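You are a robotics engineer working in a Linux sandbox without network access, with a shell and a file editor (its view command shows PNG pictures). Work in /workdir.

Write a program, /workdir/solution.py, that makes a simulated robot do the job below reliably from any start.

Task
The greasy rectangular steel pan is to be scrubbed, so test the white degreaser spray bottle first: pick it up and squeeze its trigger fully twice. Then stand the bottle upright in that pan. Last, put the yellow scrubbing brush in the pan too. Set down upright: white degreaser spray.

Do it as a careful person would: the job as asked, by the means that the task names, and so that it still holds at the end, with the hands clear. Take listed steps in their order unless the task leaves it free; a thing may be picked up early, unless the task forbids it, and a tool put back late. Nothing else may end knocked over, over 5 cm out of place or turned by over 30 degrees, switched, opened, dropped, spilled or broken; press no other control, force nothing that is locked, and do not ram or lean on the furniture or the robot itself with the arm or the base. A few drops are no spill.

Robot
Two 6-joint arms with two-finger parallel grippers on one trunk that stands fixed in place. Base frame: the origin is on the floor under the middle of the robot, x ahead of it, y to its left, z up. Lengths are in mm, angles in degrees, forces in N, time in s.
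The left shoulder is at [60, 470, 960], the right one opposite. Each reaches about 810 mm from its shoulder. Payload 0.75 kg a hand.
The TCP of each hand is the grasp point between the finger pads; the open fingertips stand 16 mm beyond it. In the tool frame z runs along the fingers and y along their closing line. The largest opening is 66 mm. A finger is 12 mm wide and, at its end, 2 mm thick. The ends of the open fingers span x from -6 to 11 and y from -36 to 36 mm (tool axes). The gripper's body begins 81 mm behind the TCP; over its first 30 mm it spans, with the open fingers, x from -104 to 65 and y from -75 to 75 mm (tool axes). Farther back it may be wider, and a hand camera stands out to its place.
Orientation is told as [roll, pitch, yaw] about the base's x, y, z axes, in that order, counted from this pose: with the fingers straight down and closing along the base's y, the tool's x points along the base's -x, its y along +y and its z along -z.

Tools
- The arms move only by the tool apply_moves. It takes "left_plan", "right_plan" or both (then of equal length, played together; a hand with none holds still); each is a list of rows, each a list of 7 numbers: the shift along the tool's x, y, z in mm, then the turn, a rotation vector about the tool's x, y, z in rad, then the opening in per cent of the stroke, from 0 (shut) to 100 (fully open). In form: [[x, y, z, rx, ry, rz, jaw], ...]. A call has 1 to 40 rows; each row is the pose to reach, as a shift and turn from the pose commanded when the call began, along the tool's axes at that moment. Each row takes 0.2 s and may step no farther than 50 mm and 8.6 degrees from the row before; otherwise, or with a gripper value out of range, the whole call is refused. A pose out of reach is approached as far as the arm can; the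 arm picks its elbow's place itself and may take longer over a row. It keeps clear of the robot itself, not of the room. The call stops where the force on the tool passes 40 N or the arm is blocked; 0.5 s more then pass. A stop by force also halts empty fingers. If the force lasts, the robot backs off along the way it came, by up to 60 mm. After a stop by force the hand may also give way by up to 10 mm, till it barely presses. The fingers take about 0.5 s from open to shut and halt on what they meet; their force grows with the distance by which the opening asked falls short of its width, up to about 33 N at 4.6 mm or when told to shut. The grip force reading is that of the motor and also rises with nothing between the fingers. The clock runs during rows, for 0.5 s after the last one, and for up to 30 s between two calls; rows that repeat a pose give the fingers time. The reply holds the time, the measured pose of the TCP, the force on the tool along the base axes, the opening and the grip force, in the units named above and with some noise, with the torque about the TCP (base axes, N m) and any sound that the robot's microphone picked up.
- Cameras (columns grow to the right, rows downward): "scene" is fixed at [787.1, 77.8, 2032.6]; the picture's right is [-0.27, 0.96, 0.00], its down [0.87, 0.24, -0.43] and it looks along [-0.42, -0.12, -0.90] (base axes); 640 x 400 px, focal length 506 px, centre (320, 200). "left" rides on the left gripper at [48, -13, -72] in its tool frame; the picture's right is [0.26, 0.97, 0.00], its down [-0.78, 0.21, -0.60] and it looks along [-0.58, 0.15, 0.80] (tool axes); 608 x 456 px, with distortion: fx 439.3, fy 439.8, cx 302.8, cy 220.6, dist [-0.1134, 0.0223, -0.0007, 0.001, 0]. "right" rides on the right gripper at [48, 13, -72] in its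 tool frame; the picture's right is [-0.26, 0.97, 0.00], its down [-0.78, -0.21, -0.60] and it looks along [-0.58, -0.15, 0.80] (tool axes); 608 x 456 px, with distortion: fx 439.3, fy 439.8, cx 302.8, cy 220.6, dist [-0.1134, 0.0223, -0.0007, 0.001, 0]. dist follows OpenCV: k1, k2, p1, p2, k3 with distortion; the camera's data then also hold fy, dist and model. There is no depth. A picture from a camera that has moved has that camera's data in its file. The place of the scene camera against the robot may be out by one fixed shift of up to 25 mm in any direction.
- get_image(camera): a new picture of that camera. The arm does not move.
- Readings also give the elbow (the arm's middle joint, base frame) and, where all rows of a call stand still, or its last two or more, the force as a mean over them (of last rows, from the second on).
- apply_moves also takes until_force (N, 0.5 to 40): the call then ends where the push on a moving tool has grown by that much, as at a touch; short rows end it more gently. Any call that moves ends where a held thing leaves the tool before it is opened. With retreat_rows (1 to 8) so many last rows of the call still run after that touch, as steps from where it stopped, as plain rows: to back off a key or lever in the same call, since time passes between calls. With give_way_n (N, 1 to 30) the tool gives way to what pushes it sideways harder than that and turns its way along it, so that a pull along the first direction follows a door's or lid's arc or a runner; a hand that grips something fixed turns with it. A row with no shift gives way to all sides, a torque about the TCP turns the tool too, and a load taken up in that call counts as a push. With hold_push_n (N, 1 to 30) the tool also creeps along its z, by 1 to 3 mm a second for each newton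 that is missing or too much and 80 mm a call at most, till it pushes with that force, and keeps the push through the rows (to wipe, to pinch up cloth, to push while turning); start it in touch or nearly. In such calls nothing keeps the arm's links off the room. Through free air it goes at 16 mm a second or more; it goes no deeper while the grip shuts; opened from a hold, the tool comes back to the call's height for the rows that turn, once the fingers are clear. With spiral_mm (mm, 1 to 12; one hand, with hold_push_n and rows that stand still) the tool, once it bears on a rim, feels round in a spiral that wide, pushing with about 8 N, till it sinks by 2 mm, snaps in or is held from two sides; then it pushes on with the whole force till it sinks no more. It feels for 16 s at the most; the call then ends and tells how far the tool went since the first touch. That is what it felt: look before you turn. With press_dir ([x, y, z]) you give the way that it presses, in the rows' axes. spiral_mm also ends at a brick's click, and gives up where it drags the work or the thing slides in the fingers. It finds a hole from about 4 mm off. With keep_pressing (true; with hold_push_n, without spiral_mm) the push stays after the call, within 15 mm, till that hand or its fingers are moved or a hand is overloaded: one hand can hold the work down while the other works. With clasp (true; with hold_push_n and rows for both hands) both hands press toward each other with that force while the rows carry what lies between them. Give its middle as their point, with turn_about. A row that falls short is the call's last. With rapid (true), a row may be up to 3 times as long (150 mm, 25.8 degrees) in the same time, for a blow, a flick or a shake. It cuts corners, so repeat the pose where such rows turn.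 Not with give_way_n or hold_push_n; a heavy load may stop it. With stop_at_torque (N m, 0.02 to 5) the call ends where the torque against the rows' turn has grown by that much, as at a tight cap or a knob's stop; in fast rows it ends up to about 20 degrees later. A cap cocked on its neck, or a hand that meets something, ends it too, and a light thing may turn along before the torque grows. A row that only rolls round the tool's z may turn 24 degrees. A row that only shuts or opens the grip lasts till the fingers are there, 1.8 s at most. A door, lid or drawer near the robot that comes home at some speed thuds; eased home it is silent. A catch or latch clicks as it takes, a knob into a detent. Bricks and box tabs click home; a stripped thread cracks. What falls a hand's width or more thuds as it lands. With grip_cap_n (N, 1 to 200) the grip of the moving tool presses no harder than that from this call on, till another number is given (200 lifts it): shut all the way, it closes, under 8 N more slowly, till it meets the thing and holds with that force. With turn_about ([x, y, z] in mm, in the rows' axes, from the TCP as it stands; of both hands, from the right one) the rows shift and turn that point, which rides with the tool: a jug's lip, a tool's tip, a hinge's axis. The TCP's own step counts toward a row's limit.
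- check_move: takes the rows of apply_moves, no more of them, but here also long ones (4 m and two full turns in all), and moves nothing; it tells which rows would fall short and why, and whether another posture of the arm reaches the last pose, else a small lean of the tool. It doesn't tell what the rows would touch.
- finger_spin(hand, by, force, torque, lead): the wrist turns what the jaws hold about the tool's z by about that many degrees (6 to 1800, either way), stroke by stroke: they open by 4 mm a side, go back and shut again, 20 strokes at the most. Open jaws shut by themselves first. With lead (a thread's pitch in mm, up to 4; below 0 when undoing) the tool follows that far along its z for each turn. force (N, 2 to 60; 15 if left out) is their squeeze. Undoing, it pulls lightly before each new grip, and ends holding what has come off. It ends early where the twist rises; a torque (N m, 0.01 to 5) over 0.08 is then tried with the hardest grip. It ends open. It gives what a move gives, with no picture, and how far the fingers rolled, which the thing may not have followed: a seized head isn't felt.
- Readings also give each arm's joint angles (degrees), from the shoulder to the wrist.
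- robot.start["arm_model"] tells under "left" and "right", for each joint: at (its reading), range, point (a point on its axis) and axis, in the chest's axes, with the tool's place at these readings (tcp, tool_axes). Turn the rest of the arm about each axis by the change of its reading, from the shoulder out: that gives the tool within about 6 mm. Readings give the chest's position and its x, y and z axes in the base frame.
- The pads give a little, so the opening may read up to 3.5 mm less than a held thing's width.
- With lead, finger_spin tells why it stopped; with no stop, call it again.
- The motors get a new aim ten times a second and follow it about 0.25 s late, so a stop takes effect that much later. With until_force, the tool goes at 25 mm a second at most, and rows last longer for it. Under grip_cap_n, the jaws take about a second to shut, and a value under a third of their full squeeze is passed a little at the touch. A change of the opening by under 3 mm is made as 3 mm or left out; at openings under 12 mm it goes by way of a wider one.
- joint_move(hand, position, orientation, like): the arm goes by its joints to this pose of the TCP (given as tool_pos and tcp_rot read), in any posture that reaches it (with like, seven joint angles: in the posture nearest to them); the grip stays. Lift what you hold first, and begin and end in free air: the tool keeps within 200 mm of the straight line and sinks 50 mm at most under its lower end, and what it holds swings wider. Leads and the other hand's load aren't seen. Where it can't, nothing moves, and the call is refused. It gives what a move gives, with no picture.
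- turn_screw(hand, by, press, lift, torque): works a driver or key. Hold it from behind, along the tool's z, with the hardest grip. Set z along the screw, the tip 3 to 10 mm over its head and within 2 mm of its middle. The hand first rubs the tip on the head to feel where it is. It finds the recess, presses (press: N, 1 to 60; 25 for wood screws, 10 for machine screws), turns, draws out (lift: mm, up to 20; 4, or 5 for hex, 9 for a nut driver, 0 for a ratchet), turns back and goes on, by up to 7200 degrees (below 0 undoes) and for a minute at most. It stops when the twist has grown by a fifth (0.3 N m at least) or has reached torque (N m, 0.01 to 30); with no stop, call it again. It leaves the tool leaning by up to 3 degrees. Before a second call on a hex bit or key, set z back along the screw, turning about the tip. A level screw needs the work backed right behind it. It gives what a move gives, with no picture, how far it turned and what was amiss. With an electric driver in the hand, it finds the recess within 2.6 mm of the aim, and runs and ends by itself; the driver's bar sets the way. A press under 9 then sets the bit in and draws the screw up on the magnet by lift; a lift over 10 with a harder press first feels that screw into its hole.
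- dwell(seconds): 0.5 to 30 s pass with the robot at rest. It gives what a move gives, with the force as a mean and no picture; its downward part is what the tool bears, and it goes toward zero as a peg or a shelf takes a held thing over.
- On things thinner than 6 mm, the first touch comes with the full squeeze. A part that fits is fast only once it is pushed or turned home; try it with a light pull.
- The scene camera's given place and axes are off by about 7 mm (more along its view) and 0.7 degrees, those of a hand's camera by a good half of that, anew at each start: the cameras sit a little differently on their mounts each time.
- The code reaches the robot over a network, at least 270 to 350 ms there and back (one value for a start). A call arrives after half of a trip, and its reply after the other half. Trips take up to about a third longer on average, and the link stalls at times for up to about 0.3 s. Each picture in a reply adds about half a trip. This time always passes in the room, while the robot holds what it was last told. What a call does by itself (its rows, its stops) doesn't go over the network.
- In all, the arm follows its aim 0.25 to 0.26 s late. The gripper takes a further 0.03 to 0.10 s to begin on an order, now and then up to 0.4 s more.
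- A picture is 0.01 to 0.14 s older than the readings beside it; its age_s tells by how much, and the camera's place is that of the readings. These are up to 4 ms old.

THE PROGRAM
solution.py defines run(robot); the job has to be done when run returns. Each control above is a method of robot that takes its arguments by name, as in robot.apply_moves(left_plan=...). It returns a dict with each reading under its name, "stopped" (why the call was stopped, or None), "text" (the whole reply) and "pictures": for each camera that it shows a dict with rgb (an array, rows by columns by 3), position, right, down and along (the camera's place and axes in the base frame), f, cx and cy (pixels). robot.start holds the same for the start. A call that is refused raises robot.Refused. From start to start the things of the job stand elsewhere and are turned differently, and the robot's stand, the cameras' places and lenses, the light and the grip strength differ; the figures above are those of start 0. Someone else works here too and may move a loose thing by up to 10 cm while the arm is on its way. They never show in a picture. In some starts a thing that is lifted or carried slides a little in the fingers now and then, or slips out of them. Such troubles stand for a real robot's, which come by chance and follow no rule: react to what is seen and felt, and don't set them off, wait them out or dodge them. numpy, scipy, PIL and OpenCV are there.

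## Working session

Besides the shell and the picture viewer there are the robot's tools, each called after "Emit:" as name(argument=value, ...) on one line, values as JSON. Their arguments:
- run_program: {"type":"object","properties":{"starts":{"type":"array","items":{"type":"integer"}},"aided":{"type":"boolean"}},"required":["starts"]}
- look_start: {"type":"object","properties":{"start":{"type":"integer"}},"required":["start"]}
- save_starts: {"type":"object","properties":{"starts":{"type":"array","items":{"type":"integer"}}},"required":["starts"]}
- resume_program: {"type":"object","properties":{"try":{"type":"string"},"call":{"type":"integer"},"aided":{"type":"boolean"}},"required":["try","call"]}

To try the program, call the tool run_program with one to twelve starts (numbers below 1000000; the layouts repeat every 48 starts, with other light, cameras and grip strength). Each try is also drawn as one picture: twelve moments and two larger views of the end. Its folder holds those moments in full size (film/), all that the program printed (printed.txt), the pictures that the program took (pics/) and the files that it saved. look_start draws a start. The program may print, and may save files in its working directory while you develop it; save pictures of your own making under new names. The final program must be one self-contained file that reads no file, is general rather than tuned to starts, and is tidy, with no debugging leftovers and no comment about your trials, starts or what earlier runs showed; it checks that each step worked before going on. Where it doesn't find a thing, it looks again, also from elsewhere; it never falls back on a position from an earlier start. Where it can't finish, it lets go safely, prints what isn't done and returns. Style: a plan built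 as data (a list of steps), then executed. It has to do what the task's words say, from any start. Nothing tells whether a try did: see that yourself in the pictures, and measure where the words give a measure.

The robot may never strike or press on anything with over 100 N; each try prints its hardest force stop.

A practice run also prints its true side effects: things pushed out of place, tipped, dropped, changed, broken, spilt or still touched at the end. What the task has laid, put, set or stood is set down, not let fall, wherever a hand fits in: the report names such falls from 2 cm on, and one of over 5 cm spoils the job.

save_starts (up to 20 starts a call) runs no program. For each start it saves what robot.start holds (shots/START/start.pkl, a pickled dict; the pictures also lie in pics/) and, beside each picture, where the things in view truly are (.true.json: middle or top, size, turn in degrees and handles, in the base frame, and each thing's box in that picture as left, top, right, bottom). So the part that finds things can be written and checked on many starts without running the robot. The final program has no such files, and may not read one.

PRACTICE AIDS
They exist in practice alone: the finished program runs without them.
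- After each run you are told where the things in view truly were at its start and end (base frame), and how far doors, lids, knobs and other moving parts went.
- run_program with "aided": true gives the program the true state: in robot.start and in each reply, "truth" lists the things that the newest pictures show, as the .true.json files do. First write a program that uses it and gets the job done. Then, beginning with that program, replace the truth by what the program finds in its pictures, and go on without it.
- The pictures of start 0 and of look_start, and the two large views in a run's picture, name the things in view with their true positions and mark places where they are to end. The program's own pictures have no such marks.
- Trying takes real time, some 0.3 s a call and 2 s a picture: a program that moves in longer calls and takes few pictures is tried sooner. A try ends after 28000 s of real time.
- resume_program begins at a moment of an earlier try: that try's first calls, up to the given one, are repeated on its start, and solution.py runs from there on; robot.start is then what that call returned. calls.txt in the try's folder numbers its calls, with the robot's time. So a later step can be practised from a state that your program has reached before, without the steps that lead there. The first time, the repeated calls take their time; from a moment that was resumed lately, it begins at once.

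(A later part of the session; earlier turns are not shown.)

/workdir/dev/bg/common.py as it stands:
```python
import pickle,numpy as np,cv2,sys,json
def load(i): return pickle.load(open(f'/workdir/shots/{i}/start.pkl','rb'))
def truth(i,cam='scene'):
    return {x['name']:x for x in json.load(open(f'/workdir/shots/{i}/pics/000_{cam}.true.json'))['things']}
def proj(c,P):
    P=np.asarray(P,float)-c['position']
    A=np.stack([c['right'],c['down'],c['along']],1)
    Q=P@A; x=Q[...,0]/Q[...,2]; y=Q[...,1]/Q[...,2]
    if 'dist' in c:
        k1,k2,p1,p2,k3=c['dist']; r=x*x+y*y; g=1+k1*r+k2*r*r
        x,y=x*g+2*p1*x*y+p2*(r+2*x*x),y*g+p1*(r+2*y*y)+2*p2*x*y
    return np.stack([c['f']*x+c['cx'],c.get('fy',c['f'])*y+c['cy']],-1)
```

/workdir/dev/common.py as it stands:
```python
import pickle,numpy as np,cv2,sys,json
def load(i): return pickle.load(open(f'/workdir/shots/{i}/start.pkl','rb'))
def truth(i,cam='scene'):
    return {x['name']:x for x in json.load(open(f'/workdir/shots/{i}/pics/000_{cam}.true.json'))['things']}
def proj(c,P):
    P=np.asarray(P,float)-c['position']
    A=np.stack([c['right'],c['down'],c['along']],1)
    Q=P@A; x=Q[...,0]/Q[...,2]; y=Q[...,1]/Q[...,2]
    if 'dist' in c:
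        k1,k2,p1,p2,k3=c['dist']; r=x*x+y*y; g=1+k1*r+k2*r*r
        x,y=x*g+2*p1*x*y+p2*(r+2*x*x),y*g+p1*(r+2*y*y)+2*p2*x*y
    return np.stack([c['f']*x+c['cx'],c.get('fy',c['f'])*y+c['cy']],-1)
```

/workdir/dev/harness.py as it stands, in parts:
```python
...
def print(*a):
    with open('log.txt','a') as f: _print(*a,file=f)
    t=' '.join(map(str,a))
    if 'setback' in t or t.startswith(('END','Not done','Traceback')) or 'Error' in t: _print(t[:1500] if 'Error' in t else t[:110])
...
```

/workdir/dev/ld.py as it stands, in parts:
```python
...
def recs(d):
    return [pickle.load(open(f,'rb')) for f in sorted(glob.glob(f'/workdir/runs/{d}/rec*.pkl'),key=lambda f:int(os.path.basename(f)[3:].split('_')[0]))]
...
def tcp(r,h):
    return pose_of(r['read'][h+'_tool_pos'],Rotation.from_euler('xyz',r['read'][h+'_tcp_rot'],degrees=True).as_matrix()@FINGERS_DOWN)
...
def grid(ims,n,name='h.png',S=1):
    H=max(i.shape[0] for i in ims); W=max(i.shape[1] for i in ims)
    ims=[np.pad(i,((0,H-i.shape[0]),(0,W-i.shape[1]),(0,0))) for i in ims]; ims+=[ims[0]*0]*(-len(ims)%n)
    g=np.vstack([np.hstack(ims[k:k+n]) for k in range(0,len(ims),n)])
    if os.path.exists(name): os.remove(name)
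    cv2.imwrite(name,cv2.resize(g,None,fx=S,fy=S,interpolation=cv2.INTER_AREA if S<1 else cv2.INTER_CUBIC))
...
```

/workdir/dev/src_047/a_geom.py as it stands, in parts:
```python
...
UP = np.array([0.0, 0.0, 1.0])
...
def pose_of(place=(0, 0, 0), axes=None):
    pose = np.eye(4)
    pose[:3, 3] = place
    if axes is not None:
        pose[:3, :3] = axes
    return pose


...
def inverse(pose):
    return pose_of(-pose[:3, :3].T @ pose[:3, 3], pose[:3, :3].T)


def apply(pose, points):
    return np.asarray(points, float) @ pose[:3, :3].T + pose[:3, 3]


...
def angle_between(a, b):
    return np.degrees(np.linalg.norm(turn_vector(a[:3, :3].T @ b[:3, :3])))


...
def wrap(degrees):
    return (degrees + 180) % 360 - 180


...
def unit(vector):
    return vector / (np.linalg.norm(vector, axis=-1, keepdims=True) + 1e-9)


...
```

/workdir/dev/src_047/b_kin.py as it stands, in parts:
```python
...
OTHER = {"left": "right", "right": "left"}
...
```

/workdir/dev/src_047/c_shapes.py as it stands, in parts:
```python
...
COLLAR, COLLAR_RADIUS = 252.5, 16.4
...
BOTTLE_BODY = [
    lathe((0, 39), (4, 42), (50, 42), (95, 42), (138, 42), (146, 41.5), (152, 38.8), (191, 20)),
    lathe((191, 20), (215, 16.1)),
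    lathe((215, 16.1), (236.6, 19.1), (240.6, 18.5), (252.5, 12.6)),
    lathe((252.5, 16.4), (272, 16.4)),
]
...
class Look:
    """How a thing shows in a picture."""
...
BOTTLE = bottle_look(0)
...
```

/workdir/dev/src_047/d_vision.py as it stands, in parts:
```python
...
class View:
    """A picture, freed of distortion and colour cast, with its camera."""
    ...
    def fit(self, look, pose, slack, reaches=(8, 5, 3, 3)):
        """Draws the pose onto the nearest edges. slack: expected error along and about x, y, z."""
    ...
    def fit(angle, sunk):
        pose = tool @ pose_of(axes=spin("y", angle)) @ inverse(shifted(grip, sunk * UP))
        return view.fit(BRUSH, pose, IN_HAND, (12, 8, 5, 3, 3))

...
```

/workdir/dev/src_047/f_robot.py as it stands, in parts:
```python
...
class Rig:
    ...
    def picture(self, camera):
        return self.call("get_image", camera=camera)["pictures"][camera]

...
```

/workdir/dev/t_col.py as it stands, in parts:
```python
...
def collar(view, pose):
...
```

View /workdir/dev/h.png

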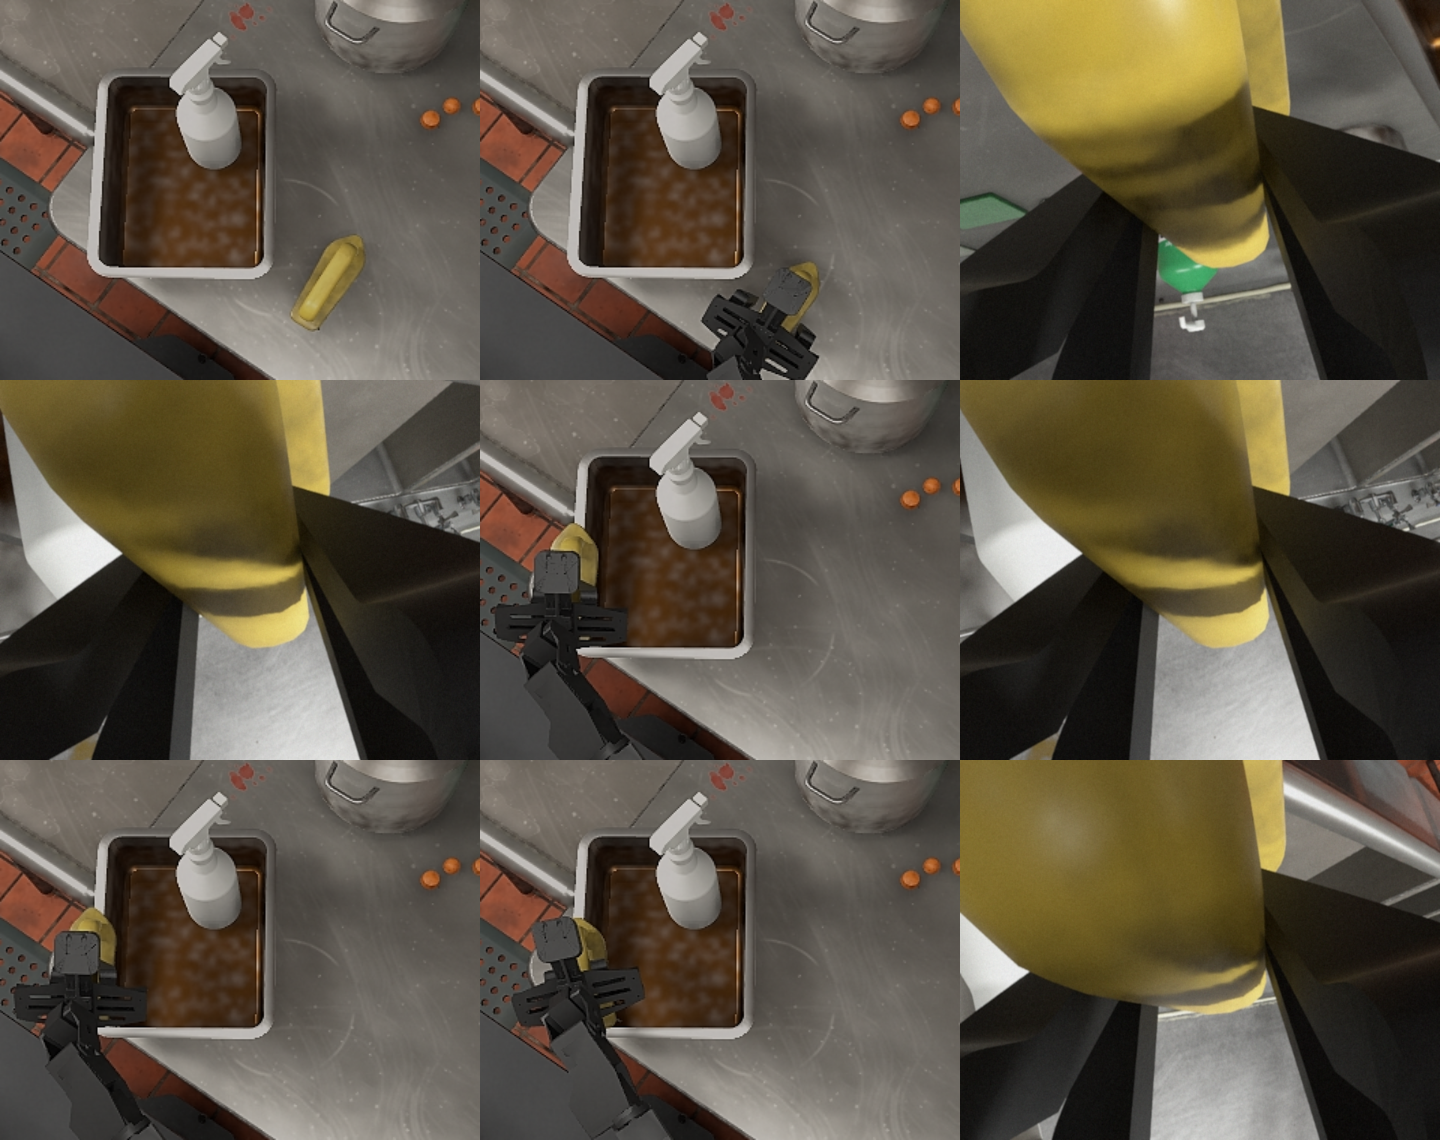

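```bash
cd /workdir/dev; cat src/h_plans.py | sed -n 1,140p; cat > rp.py <<'E'
# helpers for tries without harness
from ld import *
import json
from PIL import Image
np.set_printoptions(suppress=True,precision=1,linewidth=200)
def pic(d,n):
    f=glob.glob(f'/workdir/runs/{d}/pics/{n:03d}_*.png' if isinstance(n,int) else f'/workdir/runs/{d}/pics/{n}.png')[0]
    p=json.load(open(f[:-4]+'.json')); p['rgb']=np.array(Image.open(f).convert('RGB')); p['cam']=f[:-4].split('_')[-1]
    if p['cam']!='scene' and 'f' not in p: p['f']=p['fx']
    return p
E
cat ../runs/047_start8016/pics/122_right.json; python - <<'E'
from rp import *
d='047_start8016'
grid([pic(d,n)['rgb'][:,:,::-1] for n in (122,124,127,130,134,136)],3,S=0.75)
for n in (122,124,127,130,134,136,141,144): print(n,pic(d,n)['position'],pic(d,n)['along'])
E
```

```text
# ---------------------------------------------------------------- choosing grips and places
# Every choice is the cheapest of a set of candidates; the cost grows as an arm nears its limits
# or a gap gets narrow, and is infinite where it can't be done.

WAIST, HOLD_DIP = 209.0, -8.0
BRUSH_DIPS = (88, 74, 60, 48)
HELD_DIPS = (116, 102, *BRUSH_DIPS, 34, 20)     # a brush may pivot in the fingers
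LIFT, OVER_RIM = 60.0, PAN_HEIGHT + 36
BOTTLE_GIRTH = ((150, 195, 215, 235, 320, 350), (42, 22, 22, 55, 55, 0))     # heights, and its reach there
FREE_COUNTER = (-520.0, 330.0)      # from right to left; farther left are the sink and its things
SECOND_PICK = 3.0       # the cost of setting a thing down on the way to take it anew


def over(value, limit, scale):
    return (max(0.0, value - limit) / scale) ** 2


def tightness(gap, roomy, least):
    return np.inf if gap < least else over(-gap, -roomy, 0.4 * (roomy - least))


def easiest_posture(hand, pose):
    """The posture with the least roll; fingers that point upward never have the wrist rolled over."""
    usable = [p for p in postures(hand, pose, 8) if pose[2, 2] < 0 or p[4] < 0 or abs(p[3]) < 45]
    return min(usable, key=lambda p: abs(p[3]) + 0.3 * abs(p[5]), default=None)


def strain(hand, pose):
    span = stretch(hand, pose)
    posture = easiest_posture(hand, pose) if span < 600 else None
    if posture is None:
        return np.inf
    roll, bend, hand_roll = np.abs(posture[3:])
    return (over(span, 530, 45) + over(span, 565, 12) + over(-span, -300, 50) + over(posture[0], 75, 12)
            + over(roll, 45, 60) + over(hand_roll, 100, 50)
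            + over(bend, 85 if posture[4] > 0 else 55, 35) + over(-bend, -18, 7.5))


def laden_strain(hand, pose):
    """With the bottle, the friction in a nearly straight arm reads as a force near the robot's limit."""
    return over(stretch(hand, pose), 548, 12)


def waist_grip(bearing):
    """The tool's pose in the bottle's frame when it holds the waist of the neck."""
    return tool_pose((0, 0, WAIST), bearing, HOLD_DIP) @ pose_of((0, 0, 4))


def grip_bearing(grip):
    return int(wrap(10 * round(heading(grip[:3, 2]) / 10)))


def waist_approach(grip):
    ahead = unit(grip[:3, 2] * (1, 1, 0))
    return [shifted(grip, -gap * ahead) for gap in (135, 80, 45, 0)]


def handle_grip(end, dip):
    """The tool's pose in the brush's frame when it holds the middle of the handle."""
    return tool_pose((-5, 0, 70), end, dip)


def handle_approach(grip):
    return [grip @ pose_of((35, 0, -105)), grip @ pose_of((8, 0, -55)), grip]


def trigger_pose(side, yaw, across, depth, lower=0.0):
    """The tool's pose in the bottle's frame with one finger before the trigger and one behind the collar.

    `yaw` turns the fingers from square toward the bottle's back, `across` is the offset of their middle
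    toward the trigger, and `depth` is how far their tips are past the bottle's axis."""
    return tool_pose((0, 0, 247), -side * (90 + yaw), 18) @ pose_of((lower - 2.7, side * across, depth - 16.6))


def trigger_approach(side):
    """Trigger and collar together fill the open fingers, so the fingers go in aslant."""
    return [trigger_pose(side, 42, 11.5, depth, lower)
            for depth, lower in ((-125, 22), (-80, 6), (-48, 0), (-20, 0), (7, 0))]


def trigger_seat(side):
    return trigger_pose(side, 10, 14, 11)


APPROACH = {"bottle": waist_approach, "brush": handle_approach}


def in_reach(hand, name, tool, step=3, most_stretch=594):
    """A pose of the tool; with the brush, it leans outward by up to three steps where it needs more reach."""
    outward = unit((tool[:3, 3] - shoulder(hand)) * (1, 1, 0))
    for lean in range(0, 4 * step, step) if name == "brush" else (0,):
        pose = turned(tool, turn_matrix(np.radians(lean) * np.cross(outward, UP)), tool[:3, 3])
        pose = shifted(pose, 1.3 * lean * UP)
        if stretch(hand, pose) < most_stretch:
            break
    return pose


def over_rim(hand, name, goal):
    """The tool's pose above a goal with the thing over the pan's rim."""
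    return in_reach(hand, name, shifted(goal, OVER_RIM * UP), 8, 578)


def short_of(hand, tool):
    """A pose a little nearer the shoulder, from which all corrections lead outward."""
    return shifted(tool, -12 * unit((tool[:3, 3] - shoulder(hand)) * (1, 1, 0)))


def anywhere(pose):
    return True


class Planner:
    """Choices for one hand, given where things stand now."""

    def __init__(self, room, hand):
        self.room, self.hand = room, hand
        self.floor = COUNTER + room.bias(hand)[2]
        self.unseen = Obstacles(room.unseen(hand))

    @cached_property
    def pan(self):
        return self.room.pose("pan", self.hand)

    @cache
    def around(self, name, *without):
        """What is in the way of handling a thing; by the brush's turn the bottle has left the counter."""
        gone = () if self.room.in_pan("bottle") else ("bottle",)
        return Obstacles(self.room.solids(self.hand, ("arm", name, *gone, *without)))

    def bearings(self, place, widest):
        radial = 10 * round(heading(place - shoulder(self.hand)) / 10)
        return range(radial - widest, radial + widest + 1, 10)

    def effort(self, tool):
        """The cost of a pose of the tool, raised for each time that it has ended badly."""
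        shunned = self.room.rig.arms[self.hand].shunned
        times = sum(distance(tool, pose) < 40 and angle_between(tool, pose) < 15 for pose in shunned)
        return strain(self.hand, tool) + 3 * times

{"position": [265.5, -186.1, 1028.4], "right": [0.1777, 0.9765, 0.1219], "down": [0.3831, -0.1827, 0.9054], "along": [0.9064, -0.1143, -0.4066], "f": 439.3, "cx": 302.8, "cy": 220.6, "fy": 439.8, "dist": [-0.1134, 0.0223, -0.0007, 0.001, 0], "model": "radial", "age_s": 0.089}122 [265.5, -186.1, 1028.4] [0.9064, -0.1143, -0.4066]
124 [192.9, -189.9, 1035.5] [0.9074, -0.1052, -0.4067]
127 [241.0, -179.8, 1004.6] [0.9017, -0.1417, -0.4085]
130 [271.9, -181.3, 959.8] [0.9037, -0.1506, -0.4008]
134 [275.4, -178.6, 962.5] [0.9052, -0.1365, -0.4025]
136 [274.5, -179.4, 1097.8] [0.9034, -0.1391, -0.4056]
141 [227.5, 54.5, 1103.4] [0.8685, 0.4494, -0.2096]
144 [227.6, 56.2, 1104.5] [0.8674, 0.4567, -0.1973]
```

View /workdir/dev/h.png

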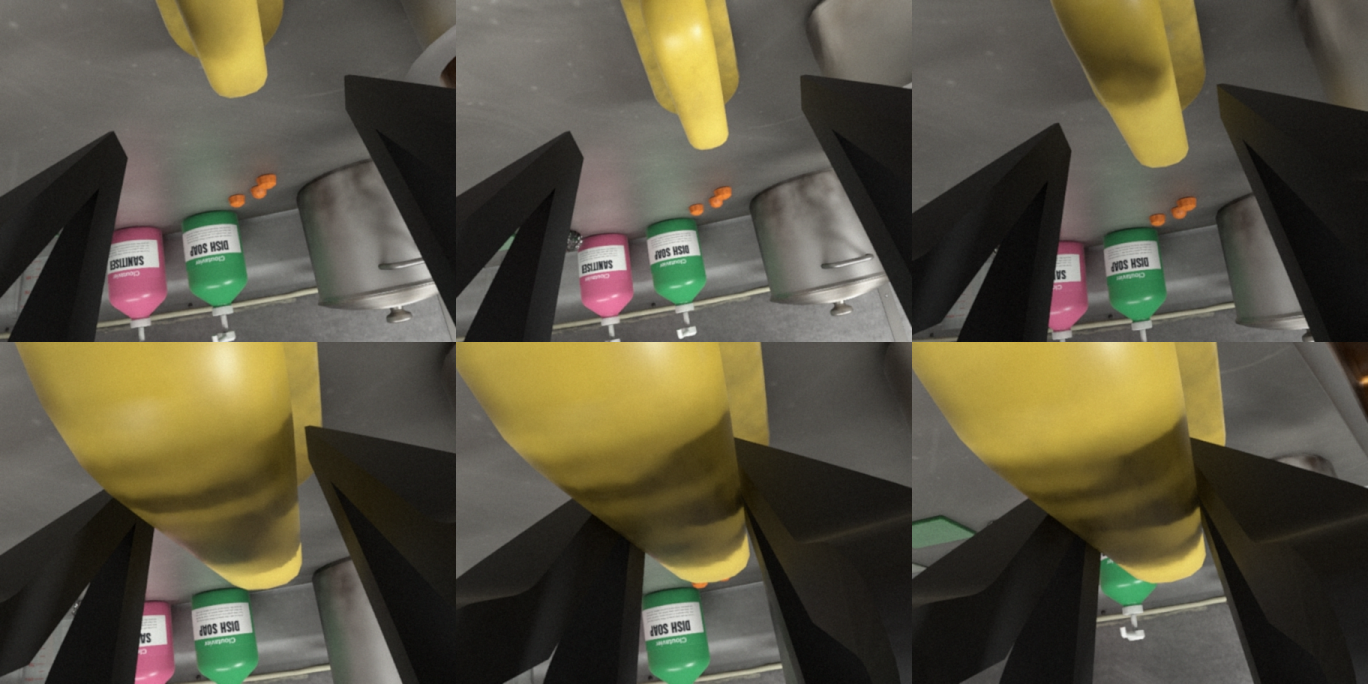

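```bash
cd /workdir/dev; ls ../runs/047_start8023/pics/*.png | xargs -n1 basename | sed 's/.png//' | head -50 | tr '\n' ' '; echo; ls ../runs/047_start8018/pics/*.png | xargs -n1 basename | sed 's/.png//' | head -70 | tr '\n' ' '; grep -h "survey\|has been moved\|has moved" ../runs/04[2-8]*/log.txt | grep -c moved
```

```text
000_left 000_right 000_scene 008_scene 015_scene 016_right 018_right 021_right 023_right 026_right 028_right 032_right 035_right 042_right 043_right 049_left 052_left 055_left 057_left 060_left 062_left 063_right 064_left 067_left 073_left 078_right 080_left 083_left 085_left 095_scene 099_right 100_right 104_left 107_left 108_left 111_left 113_left 115_left 117_left 118_right 120_left 122_left 128_scene 133_right 146_scene 147_right 149_right 154_scene 158_scene 159_right 
000_left 000_right 000_scene 007_scene 014_scene 015_right 017_right 020_right 022_right 025_right 028_right 032_right 036_right 063_scene 064_left 066_left 069_left 071_left 074_left 077_left 081_left 086_left 107_scene 108_left 110_left 112_left 115_left 117_left 120_left 124_left 128_left 129_left 133_right 135_right 138_right 140_right 142_right 143_left 144_right 146_right 151_right 156_left 157_right 160_right 162_right 167_right 171_left 173_right 175_right 177_right 181_right 190_scene 191_left 195_left 196_scene 198_scene 199_left 220_scene 225_scene 226_right 228_right 230_right 232_right 235_right 237_right 241_right 265_scene 266_left 268_left 270_left 13
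```

```bash
cd /workdir/dev; python - <<'E'
from rp import *
d='047_start8023'
def lab(n):
    im=pic(d,n)['rgb'][:,:,::-1].copy(); cv2.putText(im,str(n),(5,35),0,1.2,(0,0,255),3); return im
grid([lab(n) for n in (32,35,42,43,49,57,62,63,67,73,78,80,83,85,99,117)],4,S=0.58)
d='047_start8018'
grid([lab(n) for n in (128,143,142,146,151,156,162,167,171)],3,'h2.png',S=0.72)
E
```

```text
(no output)
```

View /workdir/dev/h.png

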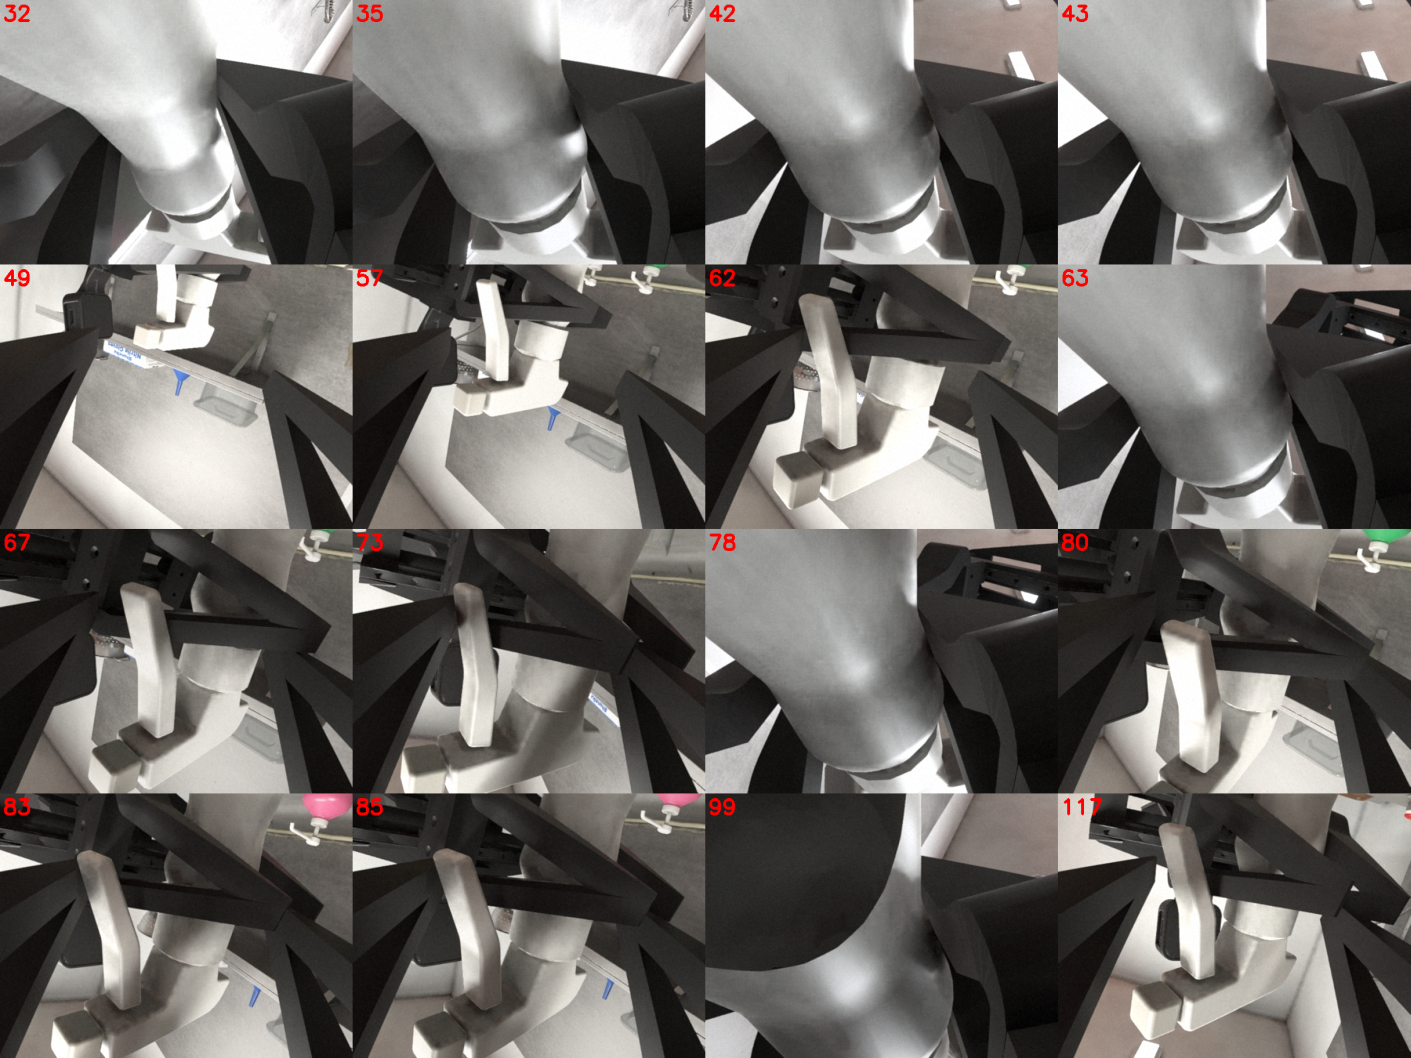

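View /workdir/dev/h2.png

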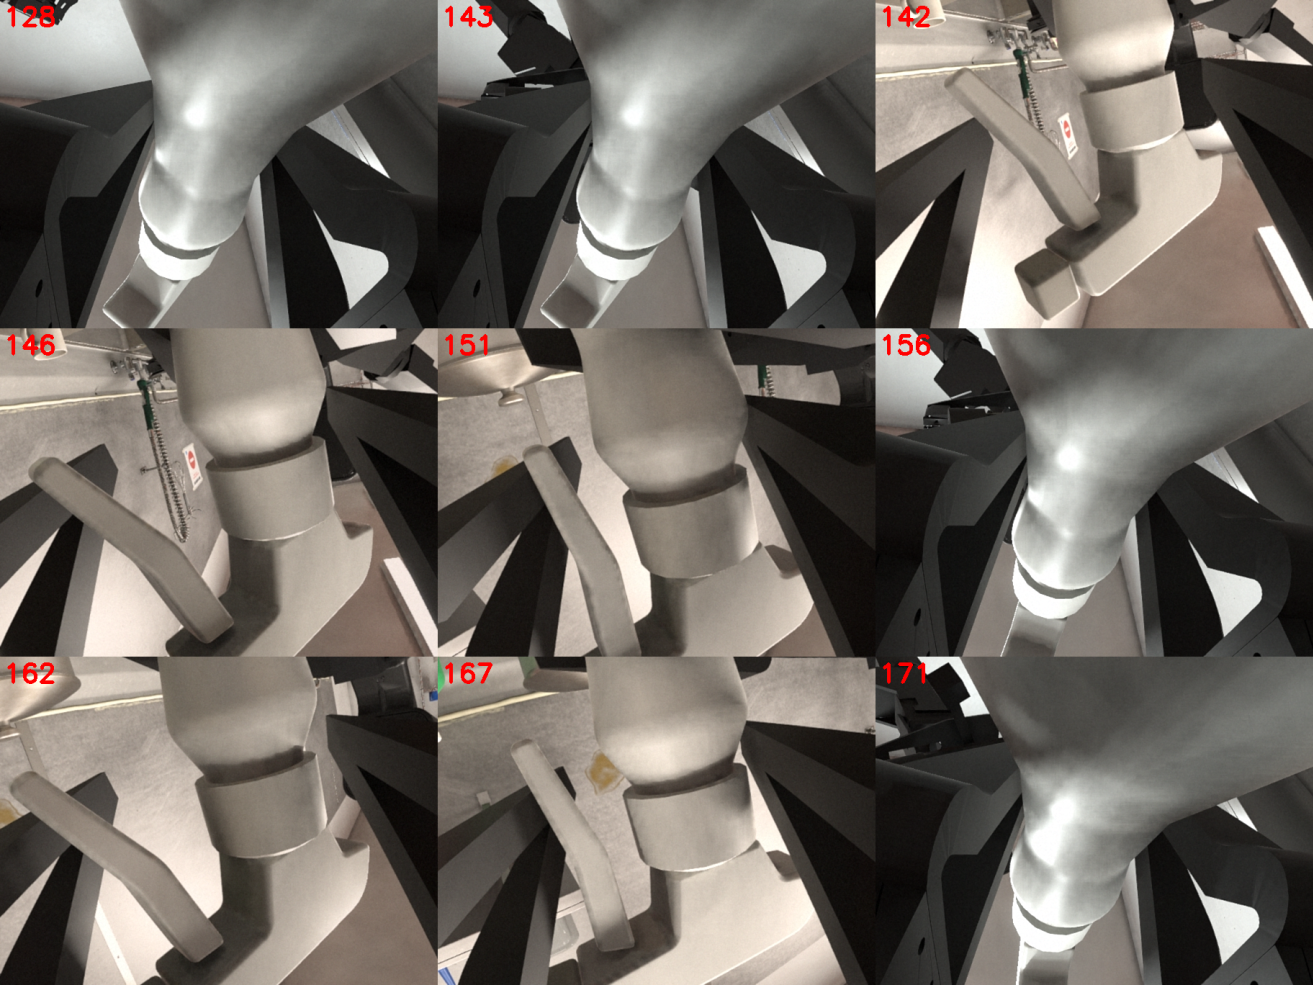

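```bash
cd /workdir/dev; cat mkcollar.py; python mkcollar.py >/dev/null 2>&1; python - <<'E'
from ld import *
S=pickle.load(open('collar.pkl','rb')); print(len(S))
rows={}
for d,k,h,seq,first,g,r in S:
    P=tcp(r,h)@inverse(g)
    rows.setdefault((d,seq,h),[]).append((r['read'][h+'_opening'],r['truth']['foot_top_z'][0]-P[2,3]))
for key,v in rows.items():
    v=np.array(v); do=v[:,0]-v[0,0]; dz=v[:,1]-v[0,1]
    if abs(do).max()>0.8 or dz.min()<-22: print(key[0][:3]+'_'+key[0][9:],key[1],f'{v[0,0]:.1f}',' '.join(f'{a:.1f}/{b:.0f}' for a,b in zip(do[1:],dz[1:])))
print(len(rows))
E
```

```text
from ld import *
S=[]
for f in sorted(glob.glob('/workdir/runs/04[0-9]*/log.txt')+glob.glob('/workdir/runs/036*/log.txt')):
    d=f.split('/')[-2]; fresh={}; seq=0
    R=recs(d)
    for k,r in enumerate(R,1):
        for h in SIDE:
            if r['held'][h][0]!='bottle': fresh.pop(h,None)
        h=r['cam']
        if h!='scene' and r['held'][h][0]=='bottle':
            first=h not in fresh; g=fresh.setdefault(h,r['held'][h][1]); seq+=first
            S.append((d,k,h,seq,first,g,{**r,'truth':r['truth'].get('white degreaser spray')}))
pickle.dump(S,open('collar.pkl','wb')); print(len(S))
997
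036_2028 1 32.0 -1.4/-7 -1.4/-7 -1.4/-7 -1.4/-6 -1.7/-5 -1.7/-7 -1.7/-7 -1.7/-6 -1.7/-6 -1.7/-8 -1.7/-8 -1.7/-6 -1.7/-6 -1.7/-7 -1.7/-7 -1.7/-6 -1.7/-5 -1.7/-9 -1.7/-9 -1.7/-8 -1.7/-8 -1.7/-12 -1.7/-12 -1.7/-12 -1.7/-12 -1.7/-11 -1.7/-11 -1.7/-11 -1.7/-11 -2.4/-10 -2.4/-10 -2.4/-9 -2.4/-9 -3.1/-18 -3.1/-18 -3.1/-18 -3.1/-18
036_2029 1 32.0 0.0/0 -0.7/-27
036_2031 1 32.0 -1.1/-33 -2.1/-38
036_2034 1 32.2 -1.3/-54 -1.4/-50
036_2034 2 31.9 0.0/-0 0.0/-3 0.0/-3 0.0/-3 -0.4/-5 -0.4/-4 -1.0/1 -1.0/-1
036_2059 1 31.6 0.0/0 -0.7/-4 -0.7/-4 -0.7/-4 -0.8/-5 -0.9/-6 -0.9/-2 -0.9/-2
040_2028 1 32.0 -1.7/-45 -1.7/-37
040_2028 2 32.0 0.0/0 -0.7/-14 -0.7/-14 -0.7/-14 -1.1/-17 -1.1/-17 -1.7/-8 -1.7/-7 -1.7/-11 -1.7/-11 -1.7/-11 -1.7/-12 -1.7/-13 -1.7/-14 -1.7/-15
040_2029 1 32.0 0.0/-1 0.0/-24
040_2029 2 32.0 0.0/-0 0.0/-29 0.0/-29 0.0/-29 0.0/-29 0.0/-29 0.0/-29 0.0/-29 0.0/-29 -0.7/-21 -0.7/-21
040_3033 1 31.9 0.0/1 0.0/-3 0.0/-3 0.0/-4 -1.1/-7 -1.1/-7 -1.1/-3 -1.1/-2
040_3041 1 31.9 -0.3/-7 -0.3/-2 -0.3/-2 -0.4/-2 -1.7/-0 -1.7/0 -1.7/0 -1.7/-1 -2.0/0 -2.0/-1 -2.0/-0
040_3065 1 31.8 0.0/-0 0.0/3 0.0/4 0.0/3 -0.8/3 -0.8/2 -0.8/2 -0.8/3
041_2028 1 32.0 0.0/-1 -0.7/3 -0.7/3 -0.7/4 -1.1/3 -1.1/3 -1.4/4 -1.4/2 -1.4/-5 -1.4/-5
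041_4057 1 32.0 0.0/-0 -0.8/4 -0.8/3 -0.8/3 -0.8/4 -0.8/5 -0.8/1 -0.8/2
041_4059 1 32.0 0.0/1 0.0/-4 0.0/-3 0.0/-3 -0.2/-4 -1.1/-6 -1.1/-6 -1.1/-6
041_4061 1 32.1 -0.3/-5 -0.3/-2 -0.3/-1 -0.3/-3 -1.2/-4 -1.2/-4 -1.2/-4 -1.2/-4
041_4063 1 32.4 -0.5/-5 -1.6/-12 -1.6/-12 -1.6/-11 -1.6/-11 -1.6/-11 -1.6/-11 -1.6/-11
042_4059 1 31.8 0.0/0 0.0/-4 0.0/-4 0.0/-4 0.0/-3 -1.1/-4 -1.1/-4 -1.1/-7
042_4069 2 31.8 -1.5/-29 -1.5/-29
042_4069 3 32.0 -3.3/-50 -3.3/-51
042_5066 2 32.2 0.0/-1 -1.5/-7 -1.5/-7 -1.5/-6 -1.5/-6 -1.5/-6 -1.5/-0 -1.5/-0
043_6013 1 31.9 0.0/-0 0.0/-25
043_6013 2 32.0 0.0/-0 0.0/-28 0.0/-28 0.0/-28 0.0/-27 0.0/-26 0.0/-23 0.0/-22
043_6018 1 32.2 0.0/-1 0.0/0 0.0/0 0.0/-1 0.0/-5 -0.4/-6 -1.4/-0 -1.4/1
043_6027 2 31.9 0.0/1 -3.4/-16 -3.4/-16 -3.4/-15 -3.4/-15 -3.8/-14 -3.8/-17 -3.8/-12
043_6043 1 32.2 0.0/-0 0.0/-2 0.0/-2 0.0/-2 -0.3/-4 -0.3/-4 -1.8/-9 -1.8/-10 -1.8/-11 -1.8/-12
043_6045 3 32.3 0.0/0 0.0/-6 0.0/-6 0.0/-7 -0.4/-6 -0.4/-6 -2.3/-21 -2.3/-22 -2.3/-20 -3.0/-26 -3.0/-27
044_6043 1 31.9 0.0/-1 -0.9/-5 -0.9/-5 -0.9/-6 -1.2/-5 -1.2/-5 -1.8/-7 -1.8/-6
044_7005 1 32.2 -1.5/-32 -1.5/-35
044_7028 1 32.0 0.0/-59 0.0/-63
044_7042 1 31.7 0.0/-1 -2.0/-8 -2.0/-8 -2.0/-8 -2.3/-8 -2.3/-8 -2.3/-7 -2.3/-8
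045_6043 1 32.2 0.0/-1 -1.6/-5 -1.6/-5 -1.6/-6 -1.8/-6 -1.8/-7 -1.8/-4 -1.8/-5 -2.6/-8
045_7042 1 32.0 0.0/-1 0.0/2 0.0/2 0.0/3 -0.9/2 -1.4/2 -2.1/-0 -2.1/-0 -2.1/-1
046_6045 1 31.9 -1.5/-19 -1.5/-23 -1.5/-23 -1.5/-23 -1.5/-23 -1.5/-23 -2.3/-23
046_7018 1 32.2 -4.4/-49 -4.1/-50 -4.1/-50 -4.1/-52 -5.5/-54 -5.5/-54 -5.5/-54 -4.9/-53
046_7028 1 32.0 0.0/-1 -0.9/-10 -0.9/-10 -0.9/-10 -1.2/-10 -1.2/-12 -1.2/-8 -1.2/-7 -1.2/-7
046_7035 2 32.2 -0.7/-37 -1.1/-44
046_7035 3 32.0 0.0/-0 0.0/3 0.0/2 0.0/3 -0.9/0 -0.7/-0 -0.9/-7 -0.9/-6 -0.9/-1 -0.9/4 -0.9/4 -0.9/5 -0.9/6 -0.9/5 -0.9/-1 -0.9/1 -0.9/3 -0.9/2 -0.9/-4 -0.9/-8 -0.7/-3 -0.7/-2 -0.7/-3 -0.7/11
048_8018 2 32.0 -1.2/-57 -1.2/-56
048_8018 3 32.0 0.0/1 -0.4/-4 -0.4/-5 -0.4/-4 -1.6/-4 -1.6/-4 -2.0/-5 -2.0/-5
118
```

```bash
cd /workdir/dev; cat > t_col3.py <<'E'
from t_col import *
import sys
from multiprocessing import Pool
V={'all':Look(BOTTLE_BODY[:3],"white",0.7,(0,0,215),BOTTLE.inside),
   'neck':Look(BOTTLE_BODY[1:3],"white",0.7,(0,0,215),BOTTLE.inside),
   'neckc':Look(BOTTLE_BODY[1:],"white",0.7,(0,0,230),BOTTLE.inside),
   'allc':Look(BOTTLE_BODY,"white",0.7,(0,0,230),BOTTLE.inside)}
def one(a):
    d,k,h,seq,first,g,r=a
    P=tcp(r,h)@inverse(g); v=View(picture(r),tcp(r,h)@r['mount'][h])
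    s,w,cam=collar(v,P); toward=unit(cam*(1,1,0)); axes=np.array([toward,np.cross(UP,toward),UP])
    sight=COLLAR_RADIUS*toward+COLLAR*UP+s@axes-cam
    res={}
    for name,look in V.items():
        out=[]
        for z in range(6,-61,-11):
            sh=cam+sight*(COLLAR+z-cam[2])/sight[2]-COLLAR_RADIUS*toward-COLLAR*UP
            f=v.fit(look,P@pose_of(sh),np.array([5,5,4,8,8,.3]),(24,16,12,8,5,3))
            out.append((f.score,z,*(axes@(apply(inverse(P)@f.pose,(0,0,230))-(0,0,230))),angle_between(P,f.pose)))
        res[name]=np.array(out)
    return d,k,h,seq,first,s,w,res,r['truth']['foot_top_z'][0]-P[2,3],r['read'][h+'_opening']
if __name__=='__main__':
    S=pickle.load(open('collar.pkl','rb')); n=0; keep=[]
    for a in S:
        n=0 if a[4] else n+1
        if n in (0,1,2,6): keep.append(a)
    with Pool(2) as p: R=p.map(one,keep,4)
    pickle.dump(R,open('col3.pkl','wb'))
E
export OMP_NUM_THREADS=1 OPENBLAS_NUM_THREADS=1; time timeout 560 python t_col3.py; python - <<'E'
import pickle,numpy as np
np.set_printoptions(suppress=True,precision=2,linewidth=200)
R=pickle.load(open('col3.pkl','rb'))
for name in R[0][7]:
    B=np.array([r[7][name][r[7][name][:,0].argmax()] for r in R if r[4]])
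    print(name,'fresh: score pct',np.percentile(B[:,0],[5,25,50,75]),'z pct',np.percentile(B[:,4],[0,2,10,50,90,100]),'in',np.percentile(B[:,2],[0,10,50,90,100]),'good z',np.percentile(B[B[:,0]>.5,4],[0,10,50,90,100]))
E
```

```text
all fresh: score pct [0.26 0.67 0.79 0.83] z pct [-34.88  -6.93  -2.53   0.38   1.13   3.23] in [-1.9  -0.95 -0.03  1.54 16.75] good z [-7.63 -1.3   0.44  1.09  1.72]
neck fresh: score pct [0.36 0.43 0.48 0.52] z pct [-6.07 -4.73 -2.58  0.36  1.04  2.58] in [-3.07 -1.07  0.09  1.42  2.8 ] good z [-2.39 -0.99  0.46  0.95  1.84]
neckc fresh: score pct [0.38 0.43 0.46 0.5 ] z pct [-4.8  -4.25 -1.2   0.29  0.94  1.92] in [-3.32 -1.22 -0.14  0.76  2.49] good z [-1.13 -0.78  0.23  0.62  1.12]
allc fresh: score pct [0.2  0.67 0.75 0.81] z pct [-59.62 -12.77  -5.    -0.25   0.91   3.42] in [-2.02 -1.19 -0.12  2.33 26.85] good z [-4.98 -1.43  0.06  0.78  1.52]
real	1m9.918s
user	2m9.878s
sys	0m6.935s
```

```bash
cd /workdir/dev; python - <<'E'
import pickle,numpy as np
np.set_printoptions(suppress=True,precision=1,linewidth=200)
R=pickle.load(open('col3.pkl','rb'))
E=[]
for r in R:
    b={n:v[v[:,0].argmax()] for n,v in r[7].items()}
    if r[4]: z0=r[8]; continue
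    dz=r[8]-z0
    if min(b['neck'][4],b['neckc'][4])<-9 or dz<-18:
        print(r[0][:3]+'_'+r[0][9:],r[3],f'true {dz:.0f} w {r[6]:.2f}',' | '.join(f"{n} {x[0]:.2f} in {x[2]:.0f} z {x[4]:.0f} t {x[5]:.0f}" for n,x in b.items() if n!='allc'))
    else: E.append([b[n][4] for n in ('neck','neckc')]+[b[n][2] for n in ('neck','neckc')]+[b[n][0]*100 for n in ('neck','neckc')])
print(len(E),np.percentile(E,[0,2,10,50,90,100],axis=0))
E
```

```text
036_2029 1 true -27 w 1.64 all 0.80 in 3 z -4 t 4 | neck 0.51 in 2 z -3 t 4 | neckc 0.47 in 3 z -5 t 5
036_2031 1 true -33 w 1.79 all 0.55 in 4 z -31 t 2 | neck 0.56 in 4 z -31 t 2 | neckc 0.52 in 4 z -32 t 2
036_2031 1 true -38 w 1.75 all 0.53 in 8 z -35 t 1 | neck 0.53 in 9 z -36 t 1 | neckc 0.55 in 8 z -36 t 1
036_2034 1 true -54 w 1.65 all 0.53 in 7 z -51 t 4 | neck 0.52 in 7 z -51 t 4 | neckc 0.58 in 7 z -51 t 4
036_2034 1 true -50 w 1.70 all 0.44 in 12 z -60 t 4 | neck 0.43 in 7 z -52 t 5 | neckc 0.60 in 7 z -52 t 4
040_2028 1 true -45 w 1.75 all 0.57 in 8 z -44 t 6 | neck 0.56 in 9 z -44 t 7 | neckc 0.39 in 8 z -44 t 3
040_2028 1 true -37 w 1.80 all 0.67 in 7 z -43 t 5 | neck 0.66 in 7 z -43 t 5 | neckc 0.65 in 8 z -44 t 5
040_2029 1 true -24 w 1.58 all 0.78 in -1 z 1 t 2 | neck 0.49 in -1 z 0 t 2 | neckc 0.47 in -1 z 0 t 3
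040_2029 2 true -29 w 1.60 all 0.62 in -2 z 2 t 3 | neck 0.44 in -2 z 2 t 3 | neckc 0.42 in -2 z 1 t 3
040_2029 2 true -29 w 1.60 all 0.67 in -1 z -0 t 1 | neck 0.49 in -1 z -1 t 1 | neckc 0.45 in -1 z -1 t 1
042_4069 2 true -29 w 1.77 all 0.65 in 7 z -28 t 2 | neck 0.62 in 7 z -28 t 2 | neckc 0.59 in 7 z -27 t 2
042_4069 2 true -29 w 1.81 all 0.68 in 7 z -28 t 2 | neck 0.68 in 7 z -28 t 2 | neckc 0.55 in 7 z -28 t 2
042_4069 3 true -50 w 1.66 all 0.58 in 15 z -49 t 2 | neck 0.56 in 15 z -49 t 2 | neckc 0.58 in 15 z -49 t 3
042_4069 3 true -51 w 1.54 all 0.48 in 15 z -49 t 2 | neck 0.48 in 15 z -49 t 2 | neckc 0.47 in 15 z -49 t 2
043_6013 1 true -25 w 1.62 all 0.81 in -1 z 0 t 2 | neck 0.48 in -1 z 0 t 2 | neckc 0.46 in -1 z -1 t 3
043_6013 2 true -28 w 1.69 all 0.61 in -2 z 2 t 3 | neck 0.44 in -2 z 2 t 3 | neckc 0.42 in -2 z 1 t 3
043_6013 2 true -26 w 1.74 all 0.59 in -2 z 2 t 2 | neck 0.47 in -1 z 1 t 2 | neckc 0.43 in -1 z 2 t 3
043_6027 2 true -16 w 1.34 all 0.77 in 17 z -9 t 4 | neck 0.48 in 17 z -10 t 4 | neckc 0.47 in 17 z -9 t 4
043_6027 2 true -14 w 1.24 all 0.68 in 18 z -9 t 3 | neck 0.45 in 18 z -10 t 2 | neckc 0.41 in 18 z -9 t 3
044_7005 1 true -32 w 1.85 all 0.67 in 6 z -31 t 6 | neck 0.69 in 6 z -32 t 6 | neckc 0.66 in 6 z -32 t 7
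044_7005 1 true -35 w 1.88 all 0.59 in 6 z -31 t 6 | neck 0.64 in 6 z -32 t 6 | neckc 0.56 in 6 z -32 t 7
044_7028 1 true -59 w 1.65 all 0.73 in 2 z -56 t 3 | neck 0.72 in 2 z -56 t 2 | neckc 0.70 in 2 z -56 t 2
044_7028 1 true -63 w 1.68 all 0.49 in 1 z -56 t 2 | neck 0.41 in 3 z -56 t 9 | neckc 0.58 in 2 z -55 t 2
044_7042 1 true -8 w 1.54 all 0.33 in 13 z -13 t 2 | neck 0.36 in 12 z -11 t 4 | neckc 0.40 in 12 z -10 t 3
046_6045 1 true -19 w 1.63 all 0.26 in 7 z -18 t 3 | neck 0.28 in 7 z -17 t 1 | neckc 0.36 in 4 z -16 t 5
046_6045 1 true -23 w 1.65 all 0.23 in 7 z -17 t 2 | neck 0.25 in 7 z -18 t 5 | neckc 0.34 in 4 z -16 t 4
046_6045 1 true -23 w 1.60 all 0.36 in 8 z -17 t 4 | neck 0.40 in 8 z -18 t 4 | neckc 0.46 in 8 z -18 t 6
046_7018 1 true -49 w 1.61 all 0.68 in 21 z -47 t 4 | neck 0.69 in 21 z -47 t 4 | neckc 0.60 in 21 z -47 t 4
046_7018 1 true -50 w 1.61 all 0.52 in 20 z -47 t 4 | neck 0.51 in 20 z -47 t 4 | neckc 0.51 in 20 z -47 t 4
046_7018 1 true -54 w 1.29 all 0.24 in 33 z -59 t 6 | neck 0.24 in 33 z -59 t 6 | neckc 0.27 in 33 z -58 t 7
046_7035 2 true -37 w 1.83 all 0.71 in 3 z -35 t 2 | neck 0.74 in 3 z -35 t 2 | neckc 0.68 in 2 z -35 t 2
046_7035 2 true -44 w 1.75 all 0.62 in 4 z -36 t 2 | neck 0.63 in 4 z -36 t 2 | neckc 0.59 in 4 z -36 t 2
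048_8018 2 true -57 w 1.62 all 0.74 in 6 z -54 t 1 | neck 0.73 in 6 z -54 t 1 | neckc 0.67 in 6 z -54 t 2
048_8018 2 true -56 w 1.55 all 0.70 in 6 z -54 t 3 | neck 0.74 in 6 z -54 t 3 | neckc 0.72 in 6 z -54 t 2
289 [[-8.5 -8.9 -3.5 -6.2 25.6 20.9]
 [-7.  -7.3 -1.8 -3.2 27.6 26.2]
 [-3.8 -4.  -0.9 -1.  36.8 37.5]
 [ 0.2  0.1  0.4  0.1 47.2 45. ]
 [ 1.3  1.2  3.5  3.3 53.9 51.7]
 [ 8.7 11.8 11.2 11.4 59.2 56.6]]
```

```bash
cd /workdir/dev; cat ../runs/04[0-4]*/log.txt ../runs/048*/log.txt | grep setback | cut -c1-90 | sort | uniq -c | sort -rn; python - <<'E'
from ld import *
import re
np.set_printoptions(suppress=True,precision=0,linewidth=200)
# moves by the other worker, and bias changes at picks
D=[];B=[]
for f in sorted(glob.glob('/workdir/runs/04[0-48]*/log.txt')+glob.glob('/workdir/runs/036*/log.txt')):
    d=f.split('/')[-2]; R=recs(d); last={}
    for k,r in enumerate(R):
        for n,tn in (('brush','scrubbing brush'),('bottle','white degreaser spray'),('pan','steam pan')):
            t=r['truth'].get(tn)
            if any(v[0]==n for v in r['held'].values()) or not t: last.pop(n,None); continue
            if r['cam']!='scene': continue
            c=np.array(t['centre'])
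            if n in last and np.linalg.norm(c-last[n][0])>6: D.append((d[:3]+'_'+d[9:],k,n,round(np.linalg.norm(c-last[n][0])),round(wrap(t['yaw']-last[n][1]))))
            last[n]=c,t['yaw']
        if k+1<len(R) and r['fits'] and r['fits'][0][3][-1] and r['fits'][0][2] is not None:
            n=r['fits'][0][0]; h=r['cam']
            if r['fits'][0][3][0]<30:
                old=r['biases'].get(h,r['biases'].get(OTHER[h],np.zeros(3))); new=R[k+1]['biases'].get(h)
                if new is not None: B.append((n,h in r['biases'],np.hypot(*(new-old)[:2]),np.hypot(*new[:2]),d))
print(D)
for n in ('bottle','brush'):
    for own in (True,False):
        x=np.array([b[2:4] for b in B if b[0]==n and b[1]==own]); print(n,own,len(x),'change',np.percentile(x[:,0],[50,75,90,97,100]),'abs',np.percentile(x[:,1],[50,75,90,97,100]))
E
```

```text
     21   setback: there is no free place on the counter for the bottle
     10   setback: a pose is out of the right arm's reach
      8   setback: the brush has been moved
      8   setback: no hand can bring the brush into the pan
      5   setback: the brush has turned in the fingers
      5   setback: the bottle has been moved
      5   setback: no hand can reach the bottle
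      4   setback: the right hand's camera doesn't see the bottle
      4   setback: the left hand's camera doesn't see the bottle
      4   setback: the brush has moved
      2   setback: the right hand's camera doesn't see the brush
      2   setback: the bottle is turned otherwise than it seemed
      1   setback: the bottle met something on its way down
      1   setback: the bottle did not get over its place in the pan
      1   setback: a pose is out of the left arm's reach
      1   setback: a move was stopped: stopped in row 8 (right hand): the force on the tool passed
      1   setback: a move was stopped: stopped in row 6 (right hand): the force on the tool passed
      1   setback: a move was stopped: stopped in row 4 (right hand): the force on the tool passed
      1   setback: a move was stopped: stopped in row 33 (left hand): the force on the tool passedTraceback (most recent call last):
  File "<stdin>", line 18, in <module>
TypeError: '<' not supported between instances of 'tuple' and 'int'
```

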